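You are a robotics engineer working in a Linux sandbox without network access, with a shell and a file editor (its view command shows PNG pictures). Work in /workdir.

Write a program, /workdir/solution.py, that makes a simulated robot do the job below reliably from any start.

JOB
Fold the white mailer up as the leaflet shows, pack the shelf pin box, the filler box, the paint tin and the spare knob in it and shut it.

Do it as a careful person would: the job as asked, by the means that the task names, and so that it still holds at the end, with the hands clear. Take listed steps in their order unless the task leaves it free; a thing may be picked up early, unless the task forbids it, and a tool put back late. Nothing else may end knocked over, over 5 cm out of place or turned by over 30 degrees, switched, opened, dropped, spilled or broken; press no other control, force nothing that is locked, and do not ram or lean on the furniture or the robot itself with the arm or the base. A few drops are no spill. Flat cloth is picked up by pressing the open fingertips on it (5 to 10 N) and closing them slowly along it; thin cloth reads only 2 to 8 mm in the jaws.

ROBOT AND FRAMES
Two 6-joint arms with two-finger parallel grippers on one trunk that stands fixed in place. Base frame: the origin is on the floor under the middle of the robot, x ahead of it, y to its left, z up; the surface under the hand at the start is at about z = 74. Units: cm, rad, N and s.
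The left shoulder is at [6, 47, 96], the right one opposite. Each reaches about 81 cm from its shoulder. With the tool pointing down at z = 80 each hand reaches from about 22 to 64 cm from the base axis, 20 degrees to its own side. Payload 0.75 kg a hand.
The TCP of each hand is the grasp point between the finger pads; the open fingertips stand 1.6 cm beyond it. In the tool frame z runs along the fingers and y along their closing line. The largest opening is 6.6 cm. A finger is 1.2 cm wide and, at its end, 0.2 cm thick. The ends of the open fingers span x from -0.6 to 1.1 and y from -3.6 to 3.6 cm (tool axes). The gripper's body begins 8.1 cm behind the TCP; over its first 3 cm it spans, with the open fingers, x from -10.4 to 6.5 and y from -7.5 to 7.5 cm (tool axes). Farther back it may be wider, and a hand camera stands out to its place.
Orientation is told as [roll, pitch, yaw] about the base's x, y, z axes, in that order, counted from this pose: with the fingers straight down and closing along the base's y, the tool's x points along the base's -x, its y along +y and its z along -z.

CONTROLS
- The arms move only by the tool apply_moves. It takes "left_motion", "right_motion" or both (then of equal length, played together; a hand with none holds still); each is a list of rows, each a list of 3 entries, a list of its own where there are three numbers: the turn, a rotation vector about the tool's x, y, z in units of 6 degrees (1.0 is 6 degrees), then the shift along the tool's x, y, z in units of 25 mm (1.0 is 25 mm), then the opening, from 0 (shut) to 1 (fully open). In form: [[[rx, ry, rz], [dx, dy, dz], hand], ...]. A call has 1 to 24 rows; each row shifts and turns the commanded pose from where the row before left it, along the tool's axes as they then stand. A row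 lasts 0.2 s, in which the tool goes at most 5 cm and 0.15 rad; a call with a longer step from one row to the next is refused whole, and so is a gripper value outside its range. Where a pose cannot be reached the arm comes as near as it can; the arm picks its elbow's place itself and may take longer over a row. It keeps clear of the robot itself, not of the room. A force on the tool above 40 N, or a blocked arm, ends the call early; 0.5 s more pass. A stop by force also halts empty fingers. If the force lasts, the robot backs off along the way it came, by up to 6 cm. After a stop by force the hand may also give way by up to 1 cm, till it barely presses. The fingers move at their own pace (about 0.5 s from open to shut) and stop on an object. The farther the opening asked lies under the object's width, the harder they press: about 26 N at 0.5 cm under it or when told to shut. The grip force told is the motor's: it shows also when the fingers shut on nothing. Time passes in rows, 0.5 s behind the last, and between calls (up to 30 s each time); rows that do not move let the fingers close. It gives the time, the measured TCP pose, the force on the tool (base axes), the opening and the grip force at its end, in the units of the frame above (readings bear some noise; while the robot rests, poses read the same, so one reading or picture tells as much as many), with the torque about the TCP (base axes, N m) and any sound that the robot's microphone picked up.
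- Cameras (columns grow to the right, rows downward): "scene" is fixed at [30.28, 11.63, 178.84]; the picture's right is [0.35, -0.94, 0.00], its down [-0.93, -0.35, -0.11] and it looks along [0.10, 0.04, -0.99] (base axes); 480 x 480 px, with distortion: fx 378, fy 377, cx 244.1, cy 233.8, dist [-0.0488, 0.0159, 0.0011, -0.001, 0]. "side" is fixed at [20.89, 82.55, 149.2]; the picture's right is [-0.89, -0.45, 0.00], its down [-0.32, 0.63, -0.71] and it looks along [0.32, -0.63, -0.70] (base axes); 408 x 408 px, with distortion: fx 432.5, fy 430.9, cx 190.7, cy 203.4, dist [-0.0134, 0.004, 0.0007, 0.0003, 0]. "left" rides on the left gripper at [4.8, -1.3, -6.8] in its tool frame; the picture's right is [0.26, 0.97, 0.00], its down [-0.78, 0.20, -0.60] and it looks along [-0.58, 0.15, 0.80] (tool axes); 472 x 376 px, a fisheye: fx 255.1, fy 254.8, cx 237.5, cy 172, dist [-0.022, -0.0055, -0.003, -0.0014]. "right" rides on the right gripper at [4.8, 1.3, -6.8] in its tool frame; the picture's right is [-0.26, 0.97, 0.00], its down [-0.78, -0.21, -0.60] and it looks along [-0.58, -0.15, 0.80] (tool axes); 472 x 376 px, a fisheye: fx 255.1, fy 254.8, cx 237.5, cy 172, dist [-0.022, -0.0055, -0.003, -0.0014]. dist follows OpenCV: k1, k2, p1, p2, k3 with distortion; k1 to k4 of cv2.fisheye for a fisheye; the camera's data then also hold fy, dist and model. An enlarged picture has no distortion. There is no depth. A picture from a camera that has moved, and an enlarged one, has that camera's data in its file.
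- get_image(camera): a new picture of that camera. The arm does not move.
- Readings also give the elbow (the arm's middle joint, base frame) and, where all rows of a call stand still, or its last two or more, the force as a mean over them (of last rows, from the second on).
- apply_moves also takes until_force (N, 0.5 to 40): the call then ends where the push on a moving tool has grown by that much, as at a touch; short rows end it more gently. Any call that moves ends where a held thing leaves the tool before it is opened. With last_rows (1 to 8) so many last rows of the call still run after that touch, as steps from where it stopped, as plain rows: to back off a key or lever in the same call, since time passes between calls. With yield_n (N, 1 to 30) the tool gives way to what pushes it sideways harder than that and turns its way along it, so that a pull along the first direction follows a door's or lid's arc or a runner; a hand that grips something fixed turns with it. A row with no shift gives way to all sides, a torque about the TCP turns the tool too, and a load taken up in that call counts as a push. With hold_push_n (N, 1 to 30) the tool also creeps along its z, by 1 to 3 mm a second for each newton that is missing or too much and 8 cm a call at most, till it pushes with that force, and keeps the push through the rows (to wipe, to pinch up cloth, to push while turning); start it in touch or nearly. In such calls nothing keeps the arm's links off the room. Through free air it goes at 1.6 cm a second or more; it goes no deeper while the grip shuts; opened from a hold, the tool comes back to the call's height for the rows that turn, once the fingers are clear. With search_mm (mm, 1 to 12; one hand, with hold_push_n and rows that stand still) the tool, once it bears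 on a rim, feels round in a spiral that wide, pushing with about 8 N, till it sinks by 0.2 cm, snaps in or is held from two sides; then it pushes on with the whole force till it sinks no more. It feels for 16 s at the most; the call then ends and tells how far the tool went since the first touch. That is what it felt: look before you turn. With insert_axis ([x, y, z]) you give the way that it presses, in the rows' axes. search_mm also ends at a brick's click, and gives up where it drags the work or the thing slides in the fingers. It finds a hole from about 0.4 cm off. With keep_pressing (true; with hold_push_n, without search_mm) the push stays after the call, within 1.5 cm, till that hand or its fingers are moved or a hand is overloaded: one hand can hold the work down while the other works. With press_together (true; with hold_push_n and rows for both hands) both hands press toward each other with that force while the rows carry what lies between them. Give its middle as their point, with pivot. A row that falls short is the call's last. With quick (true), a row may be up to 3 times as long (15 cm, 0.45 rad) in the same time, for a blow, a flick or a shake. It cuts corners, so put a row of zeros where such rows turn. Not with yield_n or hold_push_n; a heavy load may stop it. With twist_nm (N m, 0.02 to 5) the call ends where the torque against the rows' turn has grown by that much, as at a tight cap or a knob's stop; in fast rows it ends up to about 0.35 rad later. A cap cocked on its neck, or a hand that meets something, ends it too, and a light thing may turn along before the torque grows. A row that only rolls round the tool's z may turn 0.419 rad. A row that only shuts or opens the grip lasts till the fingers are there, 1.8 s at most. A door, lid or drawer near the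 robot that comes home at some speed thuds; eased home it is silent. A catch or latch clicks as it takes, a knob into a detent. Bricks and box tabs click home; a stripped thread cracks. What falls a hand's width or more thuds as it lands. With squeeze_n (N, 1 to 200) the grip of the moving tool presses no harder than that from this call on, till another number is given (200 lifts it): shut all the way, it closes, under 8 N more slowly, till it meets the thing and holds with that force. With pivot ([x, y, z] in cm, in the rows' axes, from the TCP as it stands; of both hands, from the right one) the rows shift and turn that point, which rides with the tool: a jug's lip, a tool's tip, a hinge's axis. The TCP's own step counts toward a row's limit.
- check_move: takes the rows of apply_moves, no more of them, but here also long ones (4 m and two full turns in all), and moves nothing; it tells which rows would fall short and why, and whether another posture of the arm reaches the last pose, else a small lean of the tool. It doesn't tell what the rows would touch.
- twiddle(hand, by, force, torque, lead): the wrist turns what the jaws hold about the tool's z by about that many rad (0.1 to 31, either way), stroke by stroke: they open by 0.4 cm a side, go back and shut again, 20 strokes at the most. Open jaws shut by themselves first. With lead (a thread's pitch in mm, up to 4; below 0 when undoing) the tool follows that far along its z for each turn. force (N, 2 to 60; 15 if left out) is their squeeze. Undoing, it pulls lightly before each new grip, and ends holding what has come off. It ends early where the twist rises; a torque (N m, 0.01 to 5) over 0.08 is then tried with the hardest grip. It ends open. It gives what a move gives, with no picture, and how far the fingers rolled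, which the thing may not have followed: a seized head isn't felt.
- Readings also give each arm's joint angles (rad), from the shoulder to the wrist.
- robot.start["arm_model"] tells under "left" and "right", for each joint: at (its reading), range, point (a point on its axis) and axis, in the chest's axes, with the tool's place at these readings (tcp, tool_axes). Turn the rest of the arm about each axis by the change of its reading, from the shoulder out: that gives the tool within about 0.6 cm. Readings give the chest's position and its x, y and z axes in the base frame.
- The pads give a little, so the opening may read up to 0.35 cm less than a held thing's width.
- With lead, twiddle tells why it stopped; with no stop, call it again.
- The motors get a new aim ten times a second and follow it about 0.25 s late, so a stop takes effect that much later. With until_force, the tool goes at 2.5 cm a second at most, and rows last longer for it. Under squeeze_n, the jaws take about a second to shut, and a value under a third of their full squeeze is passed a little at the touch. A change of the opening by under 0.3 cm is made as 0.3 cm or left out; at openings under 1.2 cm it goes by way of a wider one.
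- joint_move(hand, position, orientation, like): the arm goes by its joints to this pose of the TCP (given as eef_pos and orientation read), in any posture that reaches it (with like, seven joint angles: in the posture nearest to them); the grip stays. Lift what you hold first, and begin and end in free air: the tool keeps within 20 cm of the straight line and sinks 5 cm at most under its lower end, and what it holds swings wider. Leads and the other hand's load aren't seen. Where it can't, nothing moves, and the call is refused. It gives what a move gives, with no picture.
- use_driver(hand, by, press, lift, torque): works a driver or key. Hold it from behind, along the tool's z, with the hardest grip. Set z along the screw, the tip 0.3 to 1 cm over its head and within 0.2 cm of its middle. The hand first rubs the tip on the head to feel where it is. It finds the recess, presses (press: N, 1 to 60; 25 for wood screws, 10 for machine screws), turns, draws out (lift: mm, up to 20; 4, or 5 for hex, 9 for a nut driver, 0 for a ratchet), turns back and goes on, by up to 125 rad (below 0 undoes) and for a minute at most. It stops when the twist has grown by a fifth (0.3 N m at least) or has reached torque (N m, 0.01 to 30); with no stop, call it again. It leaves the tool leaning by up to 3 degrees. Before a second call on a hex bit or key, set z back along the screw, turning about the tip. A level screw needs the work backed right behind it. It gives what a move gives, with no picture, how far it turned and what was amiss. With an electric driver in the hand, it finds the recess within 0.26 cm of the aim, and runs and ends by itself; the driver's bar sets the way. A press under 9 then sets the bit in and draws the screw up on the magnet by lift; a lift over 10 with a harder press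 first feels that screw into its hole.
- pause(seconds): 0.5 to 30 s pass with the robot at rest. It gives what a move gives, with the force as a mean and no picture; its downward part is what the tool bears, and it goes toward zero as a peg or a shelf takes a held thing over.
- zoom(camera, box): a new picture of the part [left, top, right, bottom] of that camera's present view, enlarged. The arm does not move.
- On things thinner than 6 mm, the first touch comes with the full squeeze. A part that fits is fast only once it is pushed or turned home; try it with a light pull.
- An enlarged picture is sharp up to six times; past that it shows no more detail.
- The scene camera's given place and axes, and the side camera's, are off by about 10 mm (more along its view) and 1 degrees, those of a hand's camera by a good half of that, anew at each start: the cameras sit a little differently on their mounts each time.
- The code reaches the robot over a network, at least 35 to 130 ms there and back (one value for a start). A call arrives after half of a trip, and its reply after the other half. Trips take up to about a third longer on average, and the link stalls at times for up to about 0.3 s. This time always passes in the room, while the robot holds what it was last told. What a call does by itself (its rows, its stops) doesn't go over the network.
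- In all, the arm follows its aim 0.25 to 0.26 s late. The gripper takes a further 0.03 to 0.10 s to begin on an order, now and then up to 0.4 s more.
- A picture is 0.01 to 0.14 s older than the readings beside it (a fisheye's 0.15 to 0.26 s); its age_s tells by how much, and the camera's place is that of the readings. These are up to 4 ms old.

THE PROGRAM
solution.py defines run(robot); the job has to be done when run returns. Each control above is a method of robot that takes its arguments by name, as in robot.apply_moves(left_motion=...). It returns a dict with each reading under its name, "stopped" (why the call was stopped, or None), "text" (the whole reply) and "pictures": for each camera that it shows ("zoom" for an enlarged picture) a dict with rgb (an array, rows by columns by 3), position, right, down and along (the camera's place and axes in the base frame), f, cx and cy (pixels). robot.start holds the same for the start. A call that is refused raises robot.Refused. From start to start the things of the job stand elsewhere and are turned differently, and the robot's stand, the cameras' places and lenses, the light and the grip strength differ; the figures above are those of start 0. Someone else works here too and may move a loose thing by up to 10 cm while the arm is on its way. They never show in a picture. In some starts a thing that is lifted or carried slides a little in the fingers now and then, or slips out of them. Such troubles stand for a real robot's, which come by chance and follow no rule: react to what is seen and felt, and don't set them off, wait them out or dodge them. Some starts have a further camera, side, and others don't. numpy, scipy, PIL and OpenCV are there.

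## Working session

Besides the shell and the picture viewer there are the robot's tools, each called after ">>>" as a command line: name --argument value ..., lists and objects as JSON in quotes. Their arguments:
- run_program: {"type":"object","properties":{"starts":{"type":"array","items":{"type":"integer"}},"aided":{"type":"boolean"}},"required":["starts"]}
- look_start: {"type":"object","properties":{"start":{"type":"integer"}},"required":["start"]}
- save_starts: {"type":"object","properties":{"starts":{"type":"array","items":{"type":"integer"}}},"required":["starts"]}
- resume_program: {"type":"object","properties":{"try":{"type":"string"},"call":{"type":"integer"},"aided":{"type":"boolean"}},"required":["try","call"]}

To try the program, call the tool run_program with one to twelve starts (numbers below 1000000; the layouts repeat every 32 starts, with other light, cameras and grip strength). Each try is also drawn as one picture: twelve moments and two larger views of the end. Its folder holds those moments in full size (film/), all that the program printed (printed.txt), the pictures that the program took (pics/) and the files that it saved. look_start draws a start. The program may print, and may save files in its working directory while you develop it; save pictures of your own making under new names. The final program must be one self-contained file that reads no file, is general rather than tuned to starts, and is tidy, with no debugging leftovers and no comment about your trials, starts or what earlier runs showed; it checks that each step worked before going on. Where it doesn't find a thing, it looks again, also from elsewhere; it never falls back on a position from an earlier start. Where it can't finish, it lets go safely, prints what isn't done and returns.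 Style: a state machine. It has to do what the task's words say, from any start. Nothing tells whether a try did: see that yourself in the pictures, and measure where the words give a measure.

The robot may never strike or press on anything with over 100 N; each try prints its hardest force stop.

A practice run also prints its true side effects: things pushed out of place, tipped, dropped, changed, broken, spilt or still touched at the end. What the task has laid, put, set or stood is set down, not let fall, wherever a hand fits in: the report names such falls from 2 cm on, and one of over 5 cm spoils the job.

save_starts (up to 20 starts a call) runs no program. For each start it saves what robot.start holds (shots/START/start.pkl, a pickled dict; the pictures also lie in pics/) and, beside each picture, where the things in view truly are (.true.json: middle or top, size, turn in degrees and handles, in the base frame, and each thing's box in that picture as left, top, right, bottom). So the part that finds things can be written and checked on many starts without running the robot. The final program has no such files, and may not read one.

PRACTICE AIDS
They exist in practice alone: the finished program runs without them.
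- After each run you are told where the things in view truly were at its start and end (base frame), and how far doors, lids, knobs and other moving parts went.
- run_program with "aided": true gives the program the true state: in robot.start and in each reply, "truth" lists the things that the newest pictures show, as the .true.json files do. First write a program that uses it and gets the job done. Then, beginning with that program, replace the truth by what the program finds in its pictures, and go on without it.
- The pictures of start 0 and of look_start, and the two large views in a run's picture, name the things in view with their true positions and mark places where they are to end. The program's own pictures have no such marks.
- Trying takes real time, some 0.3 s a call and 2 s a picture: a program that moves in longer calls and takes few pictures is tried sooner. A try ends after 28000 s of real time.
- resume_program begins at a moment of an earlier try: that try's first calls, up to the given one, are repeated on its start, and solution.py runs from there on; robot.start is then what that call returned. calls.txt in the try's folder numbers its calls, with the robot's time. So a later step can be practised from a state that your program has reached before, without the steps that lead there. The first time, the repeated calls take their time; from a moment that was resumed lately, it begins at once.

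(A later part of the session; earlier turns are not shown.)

View /workdir/runs/057_start29/m.png

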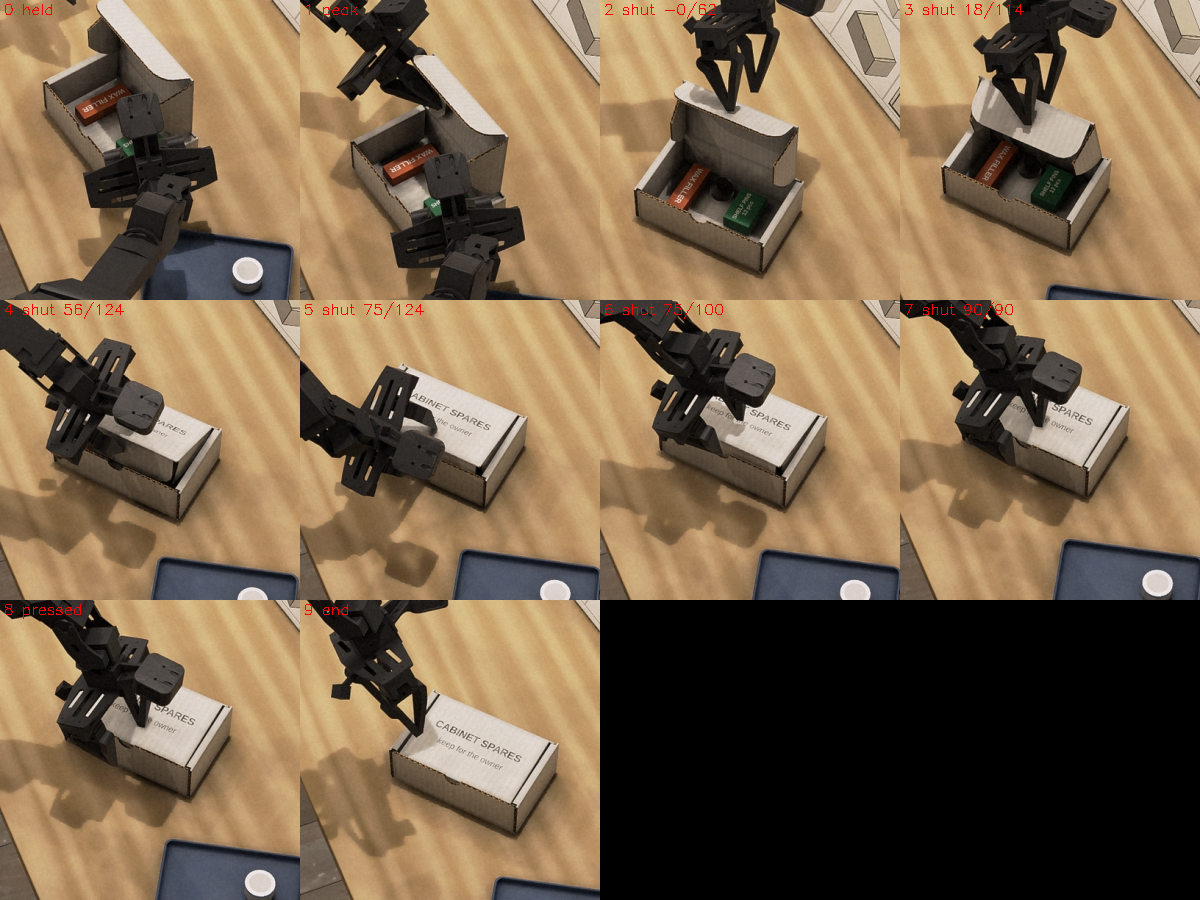

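```bash
cd /workdir; cat dev/fake.py
```

```text
"""kinematic stand-in, only to catch python errors before a real try"""
import sys,pickle,json,runpy,os,numpy as np
sys.path.insert(0,'/workdir/dev')
import lib0 as L
class Fake:
    class Refused(Exception): pass
    fake=True; pried=22
    def __init__(s,n):
        s.start=pickle.load(open(f'/workdir/shots/{n}/start.pkl','rb')); T={}
        for c in ('scene','side','left','right'):
            for t in json.load(open(f'/workdir/shots/{n}/pics/000_{c}.true.json'))['things']: T[t['name']]=t
        for t in T.values():
            if 'now' in t: t['now']=json.loads(os.environ.get('NOW','{}')).get(t['name'][13:],0)
            if t['name']=='white mailer' and 'AT' in os.environ: a=json.loads(os.environ['AT']); t['centre']=a[:2]+[74.1]; t['yaw']=a[2]
        s.start['truth']=list(T.values()); s.st=dict(s.start); s.st['pictures']={}
        s.p={h:np.array(s.start[h+'_eef_pos']) for h in('left','right')}; s.R={h:L.rpy(s.start[h+'_orientation']) for h in s.p}; s.n=0
    def out(s):
        s.n+=1
        for h in s.p:
            s.st[h+'_eef_pos']=list(s.p[h]); s.st[h+'_orientation']=list(L.to_rpy(s.R[h])); q=L.ik(h,s.p[h],s.R[h])
            if q is None: print('FAKE unreachable',h,s.p[h])
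            elif s.st[h+'_joint angles'][5]>0 and (q[4]>2.19 or q[4]<.08 or abs(q[3])>3.05 or abs(q[5])>3.05 or q[2]>3.1): print('FAKE limit',h,q)
        return dict(s.st)
    def apply_moves(s,**k):
        for h in s.p:
            rows=k.get(h+'_motion') or []
            assert len(rows)<=24
            for r,d,g in rows:
                assert np.linalg.norm(d)<=2 and np.linalg.norm(r)*6*L.D<=.15 and 0<=g<=1,(r,d,g)
                s.p[h]=s.p[h]+s.R[h]@d*2.5; s.R[h]=s.R[h]@L.rv(np.array(r)*6*L.D); s.st[h+'_opening']=max(.2,g*6.59); s.st['time']+=.2
        return s.out()
    def joint_move(s,hand,position,orientation,like=None): s.st[hand+'_joint angles']=like; s.p[hand]=np.array(position); s.R[hand]=L.rpy(orientation); return s.out()
    def check_move(s,**k): return {"text":"ok","stopped":None}
    def pause(s,seconds): return s.out()
    def get_image(s,camera): return {'pictures':{camera:s.start['pictures'][camera]},'stopped':None}
    def zoom(s,camera,box): return {'pictures':{'zoom':s.start['pictures'][camera]},'stopped':None}
os.chdir('/workdir/tmp'); f=Fake(int(sys.argv[1])); runpy.run_path('/workdir/solution.py')['run'](f); print('FAKE ok',f.n,'calls',f.st['time'])
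```

```bash
cd /workdir && cat src/30_vision.py; sed -n 1,59p src/10_kin.py
```

```text
# ---------------------------------------------------------------- pictures

def lens(picture, points):
    """The pixels of points given in the camera's axes."""
    x, y, z = np.moveaxis(points, -1, 0)
    model, k = picture.get('model'), picture.get('dist')
    if model == 'fisheye':
        r = np.hypot(x, y) + 1e-9
        t = np.minimum(np.arctan2(r, z), 1.45)
        scale = t * np.polyval([k[3], k[2], k[1], k[0], 1], t * t) / r
        u, v = x * scale, y * scale
    else:
        u, v = x / np.maximum(z, 1e-3), y / np.maximum(z, 1e-3)
        if k is not None:
            r2 = np.minimum(u * u + v * v, 2)
            scale = np.polyval([k[4], k[1], k[0], 1], r2)
            u, v = (u * scale + 2 * k[2] * u * v + k[3] * (r2 + 2 * u * u),
                    v * scale + k[2] * (r2 + 2 * v * v) + 2 * k[3] * u * v)
    return np.stack([picture['cx'] + picture['f'] * u, picture['cy'] + picture.get('fy', picture['f']) * v], -1)


def camera_pose(data):
    u, _, vt = np.linalg.svd(np.c_[data['right'], data['down'], data['along']])
    return pose(u @ vt, data['position'])


def project(picture, camera, points):
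    return lens(picture, (points - camera[:3, 3]) @ camera[:3, :3])


def sample(image, pixels):
    flat = pixels.reshape(-1, 2).astype(np.float32)
    padded = np.vstack([flat, np.zeros((512 - len(flat) % 512, 2), np.float32)]).reshape(-1, 512, 2)
    values = cv2.remap(image, padded, None, cv2.INTER_LINEAR, borderMode=cv2.BORDER_REPLICATE)
    return values.reshape(-1, *image.shape[2:])[:len(flat)].reshape(*pixels.shape[:-1], *image.shape[2:])


def disc(size):
    return cv2.getStructuringElement(cv2.MORPH_ELLIPSE, (size, size))


def clear_of_robot(rgb):
    """1 where the picture shows neither the black robot nor its own border."""
    bright = rgb.max(2)
    dark = (bright < .3 * np.percentile(bright, 90)).astype(np.uint8)
    clear = 1 - cv2.dilate(cv2.morphologyEx(dark, cv2.MORPH_OPEN, disc(11)), disc(9))
    clear[:3] = clear[-3:] = clear[:, :3] = clear[:, -3:] = 0
    return clear.astype(np.float32)


def across(pixels, along, outward):
    """Unit normals of lines in the picture, pointing to the outward side."""
    n = unit((along - pixels)[:, ::-1] * [1, -1])
    return n * np.where(((outward - pixels) * n).sum(1) < 0, -1, 1)[:, None]


def strongest(change, strength, s, reach):
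    """For profiles along lines, the best peak of the change near the middle: its offset and its strength."""
    peak = (change[:, 1:-1] >= change[:, :-2]) & (change[:, 1:-1] > change[:, 2:])
    score = np.where(peak, np.minimum(strength[:, 1:-1], .35) * np.exp(-.5 * (s[1:-1] / reach) ** 2), 0)
    i, row = score.argmax(1) + 1, np.arange(len(change))
    a, b, c = change[row, i - 1], change[row, i], change[row, i + 1]
    return s[i] + .25 * np.clip((a - c) / (a - 2 * b + c - 1e-6), -1, 1), np.where(score.max(1) > 0, strength[row, i], 0)


def profiles(image, pixels, normals, reach):
    """Offsets along the normals, and the picture's values a pixel before and a pixel beyond each."""
    s = np.arange(-reach - 1.5, reach + 1.6, .5)
    values = sample(image, pixels[:, None] + s[:, None] * normals[:, None])
    return s[2:-2], values[:, :-4], values[:, 4:]


def robust_step(J, misfit, weight, scale, z):
    """A step of robust least squares for values z with a unit prior; gives the new z and its covariance."""
    step = np.zeros(len(z))
    for _ in range(3):
        w = weight / (1 + ((misfit - J @ step) / scale) ** 2) ** 2 / scale ** 2
        H = (J.T * w) @ J + np.eye(len(z))
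        step = np.linalg.solve(H, (J.T * w) @ misfit - z)
    return z + step, np.linalg.inv(H)


def find_mount(picture, side, gap):
    """A hand camera's pose in its hand's frame, from the outline of the open fingers."""
    s = 1 if side == 'left' else -1
    nominal = camera_pose(dict(position=np.array([4.8, -1.3 * s, -6.8]) - TIP, right=[.26 * s, .97, 0],
                               down=[-.78, .205 * s, -.6], along=[-.58, .15 * s, .8]))
    lines = [((-.34, 0, 0), (.34, 0, 0), (0, -1, 0)), ((-.557, .019, -.2), (-2.593, .576, -6), (-1, -1, 0)),
             ((.571, .382, -.4), (1.243, 1.714, -3.6), (1, 0, .3))]
    points, along, outward = (np.vstack(part) for part in zip(*[
        (np.linspace(a, b, 12) * [1, y, 1] + [0, y * gap / 2, 0], np.tile(np.subtract(b, a) * [1, y, 1], (12, 1)),
         np.tile(np.multiply(n, [1, y, 1]), (12, 1))) for y in (1, -1) for a, b, n in lines]))
    image = picture['rgb'].max(2).astype(np.float32)
    spread = np.r_[[.6] * 3, [.6 * DEG] * 3]

    def see(z, where=points):
        return project(picture, nudged(nominal, z * spread), where)

    z = np.zeros(6)
    normals = -across(see(z), see(z, points + .01 * along), see(z, points + .01 * outward))
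    grid = np.stack(np.meshgrid(*[np.arange(-1.8, 1.81, .2)] * 3), -1).reshape(-1, 3)
    pixels = project(picture, nominal, points - grid[:, None])
    level = np.log(cv2.GaussianBlur(image, (0, 0), 1.5) + 15)
    contrast = np.minimum(sample(level, pixels - 4 * normals) - sample(level, pixels + 4 * normals), .8)
    z[:3] = grid[contrast.sum(1).argmax()] / spread[:3]
    for reach in (8, 8, 5, 5, 3, 3):
        pixels = see(z)
        offsets, before, beyond = profiles(image, pixels, normals, reach)
        offset, strength = strongest(before - beyond, (before - beyond) / (before + 12), offsets, reach)
        J = np.stack([((see(z + e) - pixels) * normals).sum(1) / .01 for e in .01 * np.eye(6)], 1)
        z, _ = robust_step(J, offset, strength > .2, max(.6, reach / 2 - 1), z)
    return nudged(nominal, z * spread)


SIGHT = unit([0, -.25, 1])    # the way in which a hand camera sees best past its fingers


def clear_of_fingers(picture, mount):
    """1 where a hand camera sees past its open fingers."""
    clear = np.zeros(picture['rgb'].shape[:2], np.float32)
    cv2.circle(clear, (int(picture['cx']), int(picture['cy'])), int(picture['f']), 1, -1)
    clear[:5] = clear[-5:] = clear[:, :5] = clear[:, -5:] = 0
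    for finger in np.split(finger_corners(OPEN), 2):
        finger = np.vstack([finger, finger[2:] - 1.5 * EZ, finger[2] * [1, .55, 1]])
        cv2.fillConvexPoly(clear, cv2.convexHull(project(picture, mount, finger).astype(np.int32)), 0)
    return cv2.erode(clear, disc(15))


# ---------------------------------------------------------------- the mailer in a picture

def edge_points(lines):
    parts = [along_lines(lines(panel), EDGE_STEP) for panel in PANELS.values()]
    return (np.vstack([p[0] for p in parts]), np.vstack([p[1] for p in parts]),
            np.repeat(np.arange(len(parts)), [len(p[0]) for p in parts]))


def crease_line(panel):
    corners = panel.outline - panel.crease[:2]
    reach = (corners @ panel.axis[:2])[corners @ panel.out[:2] < .3]
    return [panel.crease[:2] + np.outer([reach.min(), reach.max()], panel.axis[:2])] if panel.parent else []


EDGE_STEP = .35
CUT, CUT_NORMAL, CUT_OWNER = edge_points(lambda panel: panel.cuts)
CREASE, _, CREASE_OWNER = edge_points(crease_line)
CREASE_PARENT = np.array([INDEX[PANELS[NAMES[i]].parent] for i in CREASE_OWNER])


def dot(a, b):
    return (a * b).sum(-1, keepdims=True)


def ray_hits(moves, eye, points):
    """Where along the rays from the eye (0) through the points (1) each panel is met; inf where it is not."""
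    hits = np.full((len(NAMES), len(points)), np.inf)
    for i, panel in enumerate(PANELS.values()):
        R, p = moves[i, :3, :3], moves[i, :3, 3]
        start, ray = (eye - p) @ R, (points - eye) @ R
        for z in (0, 2 * HALF):
            t = (z - start[2]) / (ray[:, 2] + 1e-12)
            met = within(panel.outline, start[:2] + t[:, None] * ray[:, :2]) & (t > 0)
            hits[i] = np.where(met, np.minimum(hits[i], t), hits[i])
    return hits


def edges_in_sight(moves, eye):
    """The mailer's edges as an eye sees them.

    Gives points, their lines' directions, the way across from the card's face, the panels that carry them,
    whether the dark core of a cut lies beside them, and how surely they show.
    """
    points, up = moved(moves, CUT, CUT_OWNER), moves[CUT_OWNER, :3, 2]
    out = np.einsum('nij,nj->ni', moves[CUT_OWNER, :3, :3], CUT_NORMAL)
    facing, core = dot(unit(eye - points), up), dot(unit(eye - points), out) > .2
    near, steep, core = up * HALF * np.sign(facing), abs(facing[:, 0]) > .12, core[:, 0]
    parts = [(points + near, np.cross(up, out), np.where(core[:, None], -near, out), CUT_OWNER, CUT_OWNER, core, steep | core, ~steep),
             (points - near, np.cross(up, out), near, CUT_OWNER, CUT_OWNER, core, core, core)]
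    points, first, second = moved(moves, CREASE, CREASE_OWNER), moves[CREASE_PARENT, :3, 2], moves[CREASE_OWNER, :3, 2]
    along, sight, inward = unit(np.cross(first, second)), unit(eye - points), unit(first + second)
    out = unit(np.cross(along, sight))
    out *= -np.sign(dot(out, inward))
    rim, valley = dot(sight, first) * dot(sight, second) < 0, dot(sight, first) > 0
    points += HALF * np.where(rim, out, np.where(valley, inward / np.maximum(dot(inward, first), .5), -inward))
    folded, never = dot(first, second)[:, 0] < .85, np.zeros(len(points), bool)
    parts.append((points, along, out, CREASE_PARENT, CREASE_OWNER, never, folded, never))
    points, along, out, owner, joined, core, shown, backed = map(np.concatenate, zip(*parts))
    inside = np.r_[np.zeros(2 * len(CUT), bool), ~rim[:, 0]]
    points, along, out, owner, joined, core, backed, inside = (a[shown] for a in (points, along, out, owner, joined, core, backed, inside))
    hits = ray_hits(moves, eye, points)
    hits[owner, np.arange(len(points))] = hits[joined, np.arange(len(points))] = np.inf
    over = np.isfinite(hits.min(0)) | inside
    sure = np.where(over, np.where(core, .7, .25), np.where(backed, .25, 1))
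    return [a[hits.min(0) > .995] for a in (points, along, out, owner, core, sure)]


class Sight:
    """How the mailer's cuts and creases appear in a picture.

    Its values z, each with a unit prior, are the mailer's slide and turn on the table,
    the camera's shift and its turn about a pivot, and the creases' angles.
    """

    def __init__(self, picture, clear, camera, pivot, angles, spread):
        self.picture, self.clear, self.camera, self.pivot, self.angles, self.spread = picture, clear, camera, pivot, angles, spread

    def state(self, z):
        """The move that corrects the camera's pose in the mailer's frame, and the angles."""
        x = z * self.spread
        move = pose(spin(2, x[2]), [x[0], x[1], 0]) @ pose(p=x[3:6]) @ about(self.pivot, x[6:9])
        return move, {name: self.angles[name] + d / DEG for name, d in zip(NAMES[1:], x[9:])}

    def view(self, z, flow=True):
        """The edge points in the picture: pixels, normals, weights, dark cores, and how the pixels move with z."""
        move, angles = self.state(z)
        camera, moves = move @ self.camera, placed(angles)
        edges = edges_in_sight(moves, camera[:3, 3])
        pixels = project(self.picture, camera, edges[0])
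        seen = (sample(self.clear, pixels) > .99) & (unit(edges[0] - camera[:3, 3]) @ camera[:3, 2] > .15)
        pixels, points, along, out, owner, core, sure = (a[seen] for a in (pixels, *edges))
        slope = np.stack([project(self.picture, camera, points + .01 * e) - pixels for e in np.eye(3)], -1) / .01
        along, out = np.einsum('nij,knj->kni', slope, np.array([along, out]))
        weight = np.clip(np.linalg.norm(along, axis=1) * EDGE_STEP / 4, 0, 1) * sure
        J = None
        if flow:
            pivot = apply(move, [self.pivot])[0]
            flow = [0 * points - EX, 0 * points - EY, np.cross(points, EZ)]
            flow += [0 * points - move[:3, i] for i in range(3)] + [np.cross(points - pivot, move[:3, i]) for i in range(3)]
            flow += [np.cross(moves[i, :3, :3] @ panel.axis, points - apply(moves[i], [panel.crease])) * CARRIED[i, owner, None]
                     for i, panel in enumerate(PANELS.values()) if i]
            J = np.einsum('nij,knj->nik', slope, np.array(flow)) * self.spread
        return pixels, across(pixels, pixels + along, pixels + out), weight, core, J

    def promise(self):
        """How much doubt a picture from here would leave in each value."""
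        _, normals, weight, _, J = self.view(0 * self.spread)
        J = np.einsum('ni,nik->nk', normals, J)
        return np.sqrt(np.diag(np.linalg.inv((J.T * weight ** 2 / 4) @ J + np.eye(len(self.spread))))) * self.spread


class EdgeFit(Sight):
    """Fits the mailer's cuts and creases to a picture."""

    def __init__(self, picture, *prior):
        super().__init__(picture, clear_of_robot(picture['rgb']), *prior)
        rgb = cv2.GaussianBlur(picture['rgb'].astype(np.float32), (0, 0), .6) + 6
        soft = np.log(cv2.GaussianBlur(rgb, (0, 0), 1))
        warmth, pixels = soft[..., 0] - soft[..., 2], project(picture, self.camera, card(self.angles))
        pale = np.percentile(np.r_[sample(warmth, pixels)[sample(self.clear, pixels) > .99], warmth.mean()], 30)
        pale = np.clip(1.6 - 4 * abs(warmth - pale), .4, 1).astype(np.float32)
        self.image = np.dstack([rgb[..., ::2], pale, self.clear])
        coarse = cv2.GaussianBlur(self.image, (0, 0), 2.2)
        self.coarse = np.dstack([np.log(coarse[..., 1]), 1.5 * np.log(coarse[..., 0] / coarse[..., 1]), coarse[..., 2], self.clear])

    def steps(self, pixels, normals, core, reach):
        """How far along each normal the pale card ends, and how clearly (0 to 1)."""
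        offsets, before, beyond = profiles(self.image, pixels, normals, reach)
        fall = (before - beyond)[..., :2]
        change = np.where(core[:, None], fall[..., 1], np.linalg.norm(fall, axis=-1) / 1.2)
        pale = np.maximum(before[..., 2], np.c_[before[:, :2, 2], before[:, :-2, 2]])
        strength = change / np.maximum(before[..., 1], beyond[..., 1]) * pale * (before[..., 3] * beyond[..., 3] > .99)
        offset, strength = strongest(change, strength, offsets, reach)
        return offset, np.clip((strength - .05) / .12, 0, 1)

    def guesses(self, z0):
        """The best of many random values around z0, judged by the contrast across the edges."""
        pixels, normals, weight, _, J = self.view(z0)
        if len(pixels) < 20:
            return []
        every = slice(None, None, len(pixels) // 250 + 1)
        pixels, normals, weight, J = pixels[every], normals[every], weight[every] * every.step, J[every]
        rng = np.random.default_rng(0)
        Z = rng.normal(size=(3000, len(z0))) * 1.2 - z0
        for k in range(4):
            at = pixels + np.moveaxis(J @ Z.T, -1, 0)
            inner, outer = sample(self.coarse, at - 4 * normals), sample(self.coarse, at + 4 * normals)
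            contrast = np.clip(np.linalg.norm((inner - outer)[..., :2], axis=-1), 0, .5) * inner[..., 2] * inner[..., 3] * outer[..., 3]
            best = Z[np.argsort(.15 * ((Z + z0) ** 2).sum(1) - contrast @ weight)[:25]]
            Z = np.vstack([best, np.repeat(best, 40, 0) + rng.normal(size=(1000, len(z0))) * .4 / (k + 1)])
        return [z0 + best[i] for i in (0, 10, 24)]

    def refine(self, z, reaches=(12, 8, 5, 5, 3, 3, 2, 2)):
        for reach in reaches:
            pixels, normals, weight, core, J = self.view(z)
            if len(pixels) < 20:
                return None
            offset, clarity = self.steps(pixels, normals, core, reach)
            z, covariance = robust_step(np.einsum('ni,nik->nk', normals, J), offset, weight * clarity / 4, max(.7, reach / 2.5), z)
        good = weight * clarity * np.exp(-offset ** 2)
        return dict(z=z, covariance=covariance * np.outer(self.spread, self.spread), pixels=pixels, good=good, weight=weight,
                    share=good.sum() / weight.sum(), score=good.sum() - .3 * weight.sum() - .5 * z @ z)

    def rough_score(self, z):
        pixels, normals, weight, core, _ = self.view(z, False)
        if len(pixels) < 20:
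            return -np.inf
        offset, clarity = self.steps(pixels, normals, core, 4)
        return weight @ (clarity * np.exp(-offset ** 2 / 9) - .3) - .5 * z @ z

    def solve(self):
        """The best fit; each crease that is in much doubt is then tried at all its likely angles."""
        start = np.zeros(len(self.spread))
        fits = [fit for fit in map(self.refine, [start] + self.guesses(start)) if fit]
        best = max(fits, key=lambda fit: fit['score'], default=None)
        for i in np.flatnonzero(self.spread[9:] > 5 * DEG) + 9 if best else ():
            trials = np.tile(best['z'], (int(min(6 * self.spread[i] / (3 * DEG), 45)), 1))
            trials[:, i] = np.linspace(-3, 3, len(trials))
            z = max(trials, key=self.rough_score)
            if abs(z[i] - best['z'][i]) * self.spread[i] > 3 * DEG:
                best = max([best, self.refine(z, (5, 5, 3, 2, 2)) or best], key=lambda fit: fit['score'])
        return best
"""Folds the white mailer, packs it and shuts it.

Lengths are in cm. A pose is a 4 x 4 matrix; a hand's pose is that of the point between its fingertips.
The mailer's frame lies under the middle of its floor, with x along the box and y toward the lid.
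"""
import copy
import itertools
import re

import cv2
import numpy as np
from scipy.optimize import least_squares
from scipy.spatial.transform import Rotation

DEG = np.pi / 180
EX, EY, EZ = np.eye(3)
TABLE = 74.0


# ---------------------------------------------------------------- geometry

def unit(v):
    v = np.asarray(v, float)
    return v / (np.linalg.norm(v, axis=-1, keepdims=True) + 1e-12)


def wrap(a):
    return (a + np.pi) % (2 * np.pi) - np.pi


def rot(v):
    v = np.asarray(v, float)
    return Rotation.from_rotvec(v.reshape(-1, 3)).as_matrix().reshape(*v.shape, 3)


def rotvec(R):
    return Rotation.from_matrix(R.reshape(-1, 3, 3)).as_rotvec().reshape(R.shape[:-1])


def spin(axis, angle):
    """Turns about the x, y or z axis (0, 1, 2)."""
    R = np.zeros(np.shape(angle) + (3, 3))
    i, j = (axis + 1) % 3, (axis + 2) % 3
    R[..., axis, axis] = 1
    R[..., i, i] = R[..., j, j] = np.cos(angle)
    R[..., j, i] = np.sin(angle)
    R[..., i, j] = -R[..., j, i]
    return R


def pose(R=np.eye(3), p=(0, 0, 0)):
    T = np.zeros(np.broadcast_shapes(np.shape(R)[:-2], np.shape(p)[:-1]) + (4, 4))
    T[..., :3, :3], T[..., :3, 3], T[..., 3, 3] = R, p, 1
    return T


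def shift(x=0., y=0., z=0.):
    return pose(p=(x, y, z))
```

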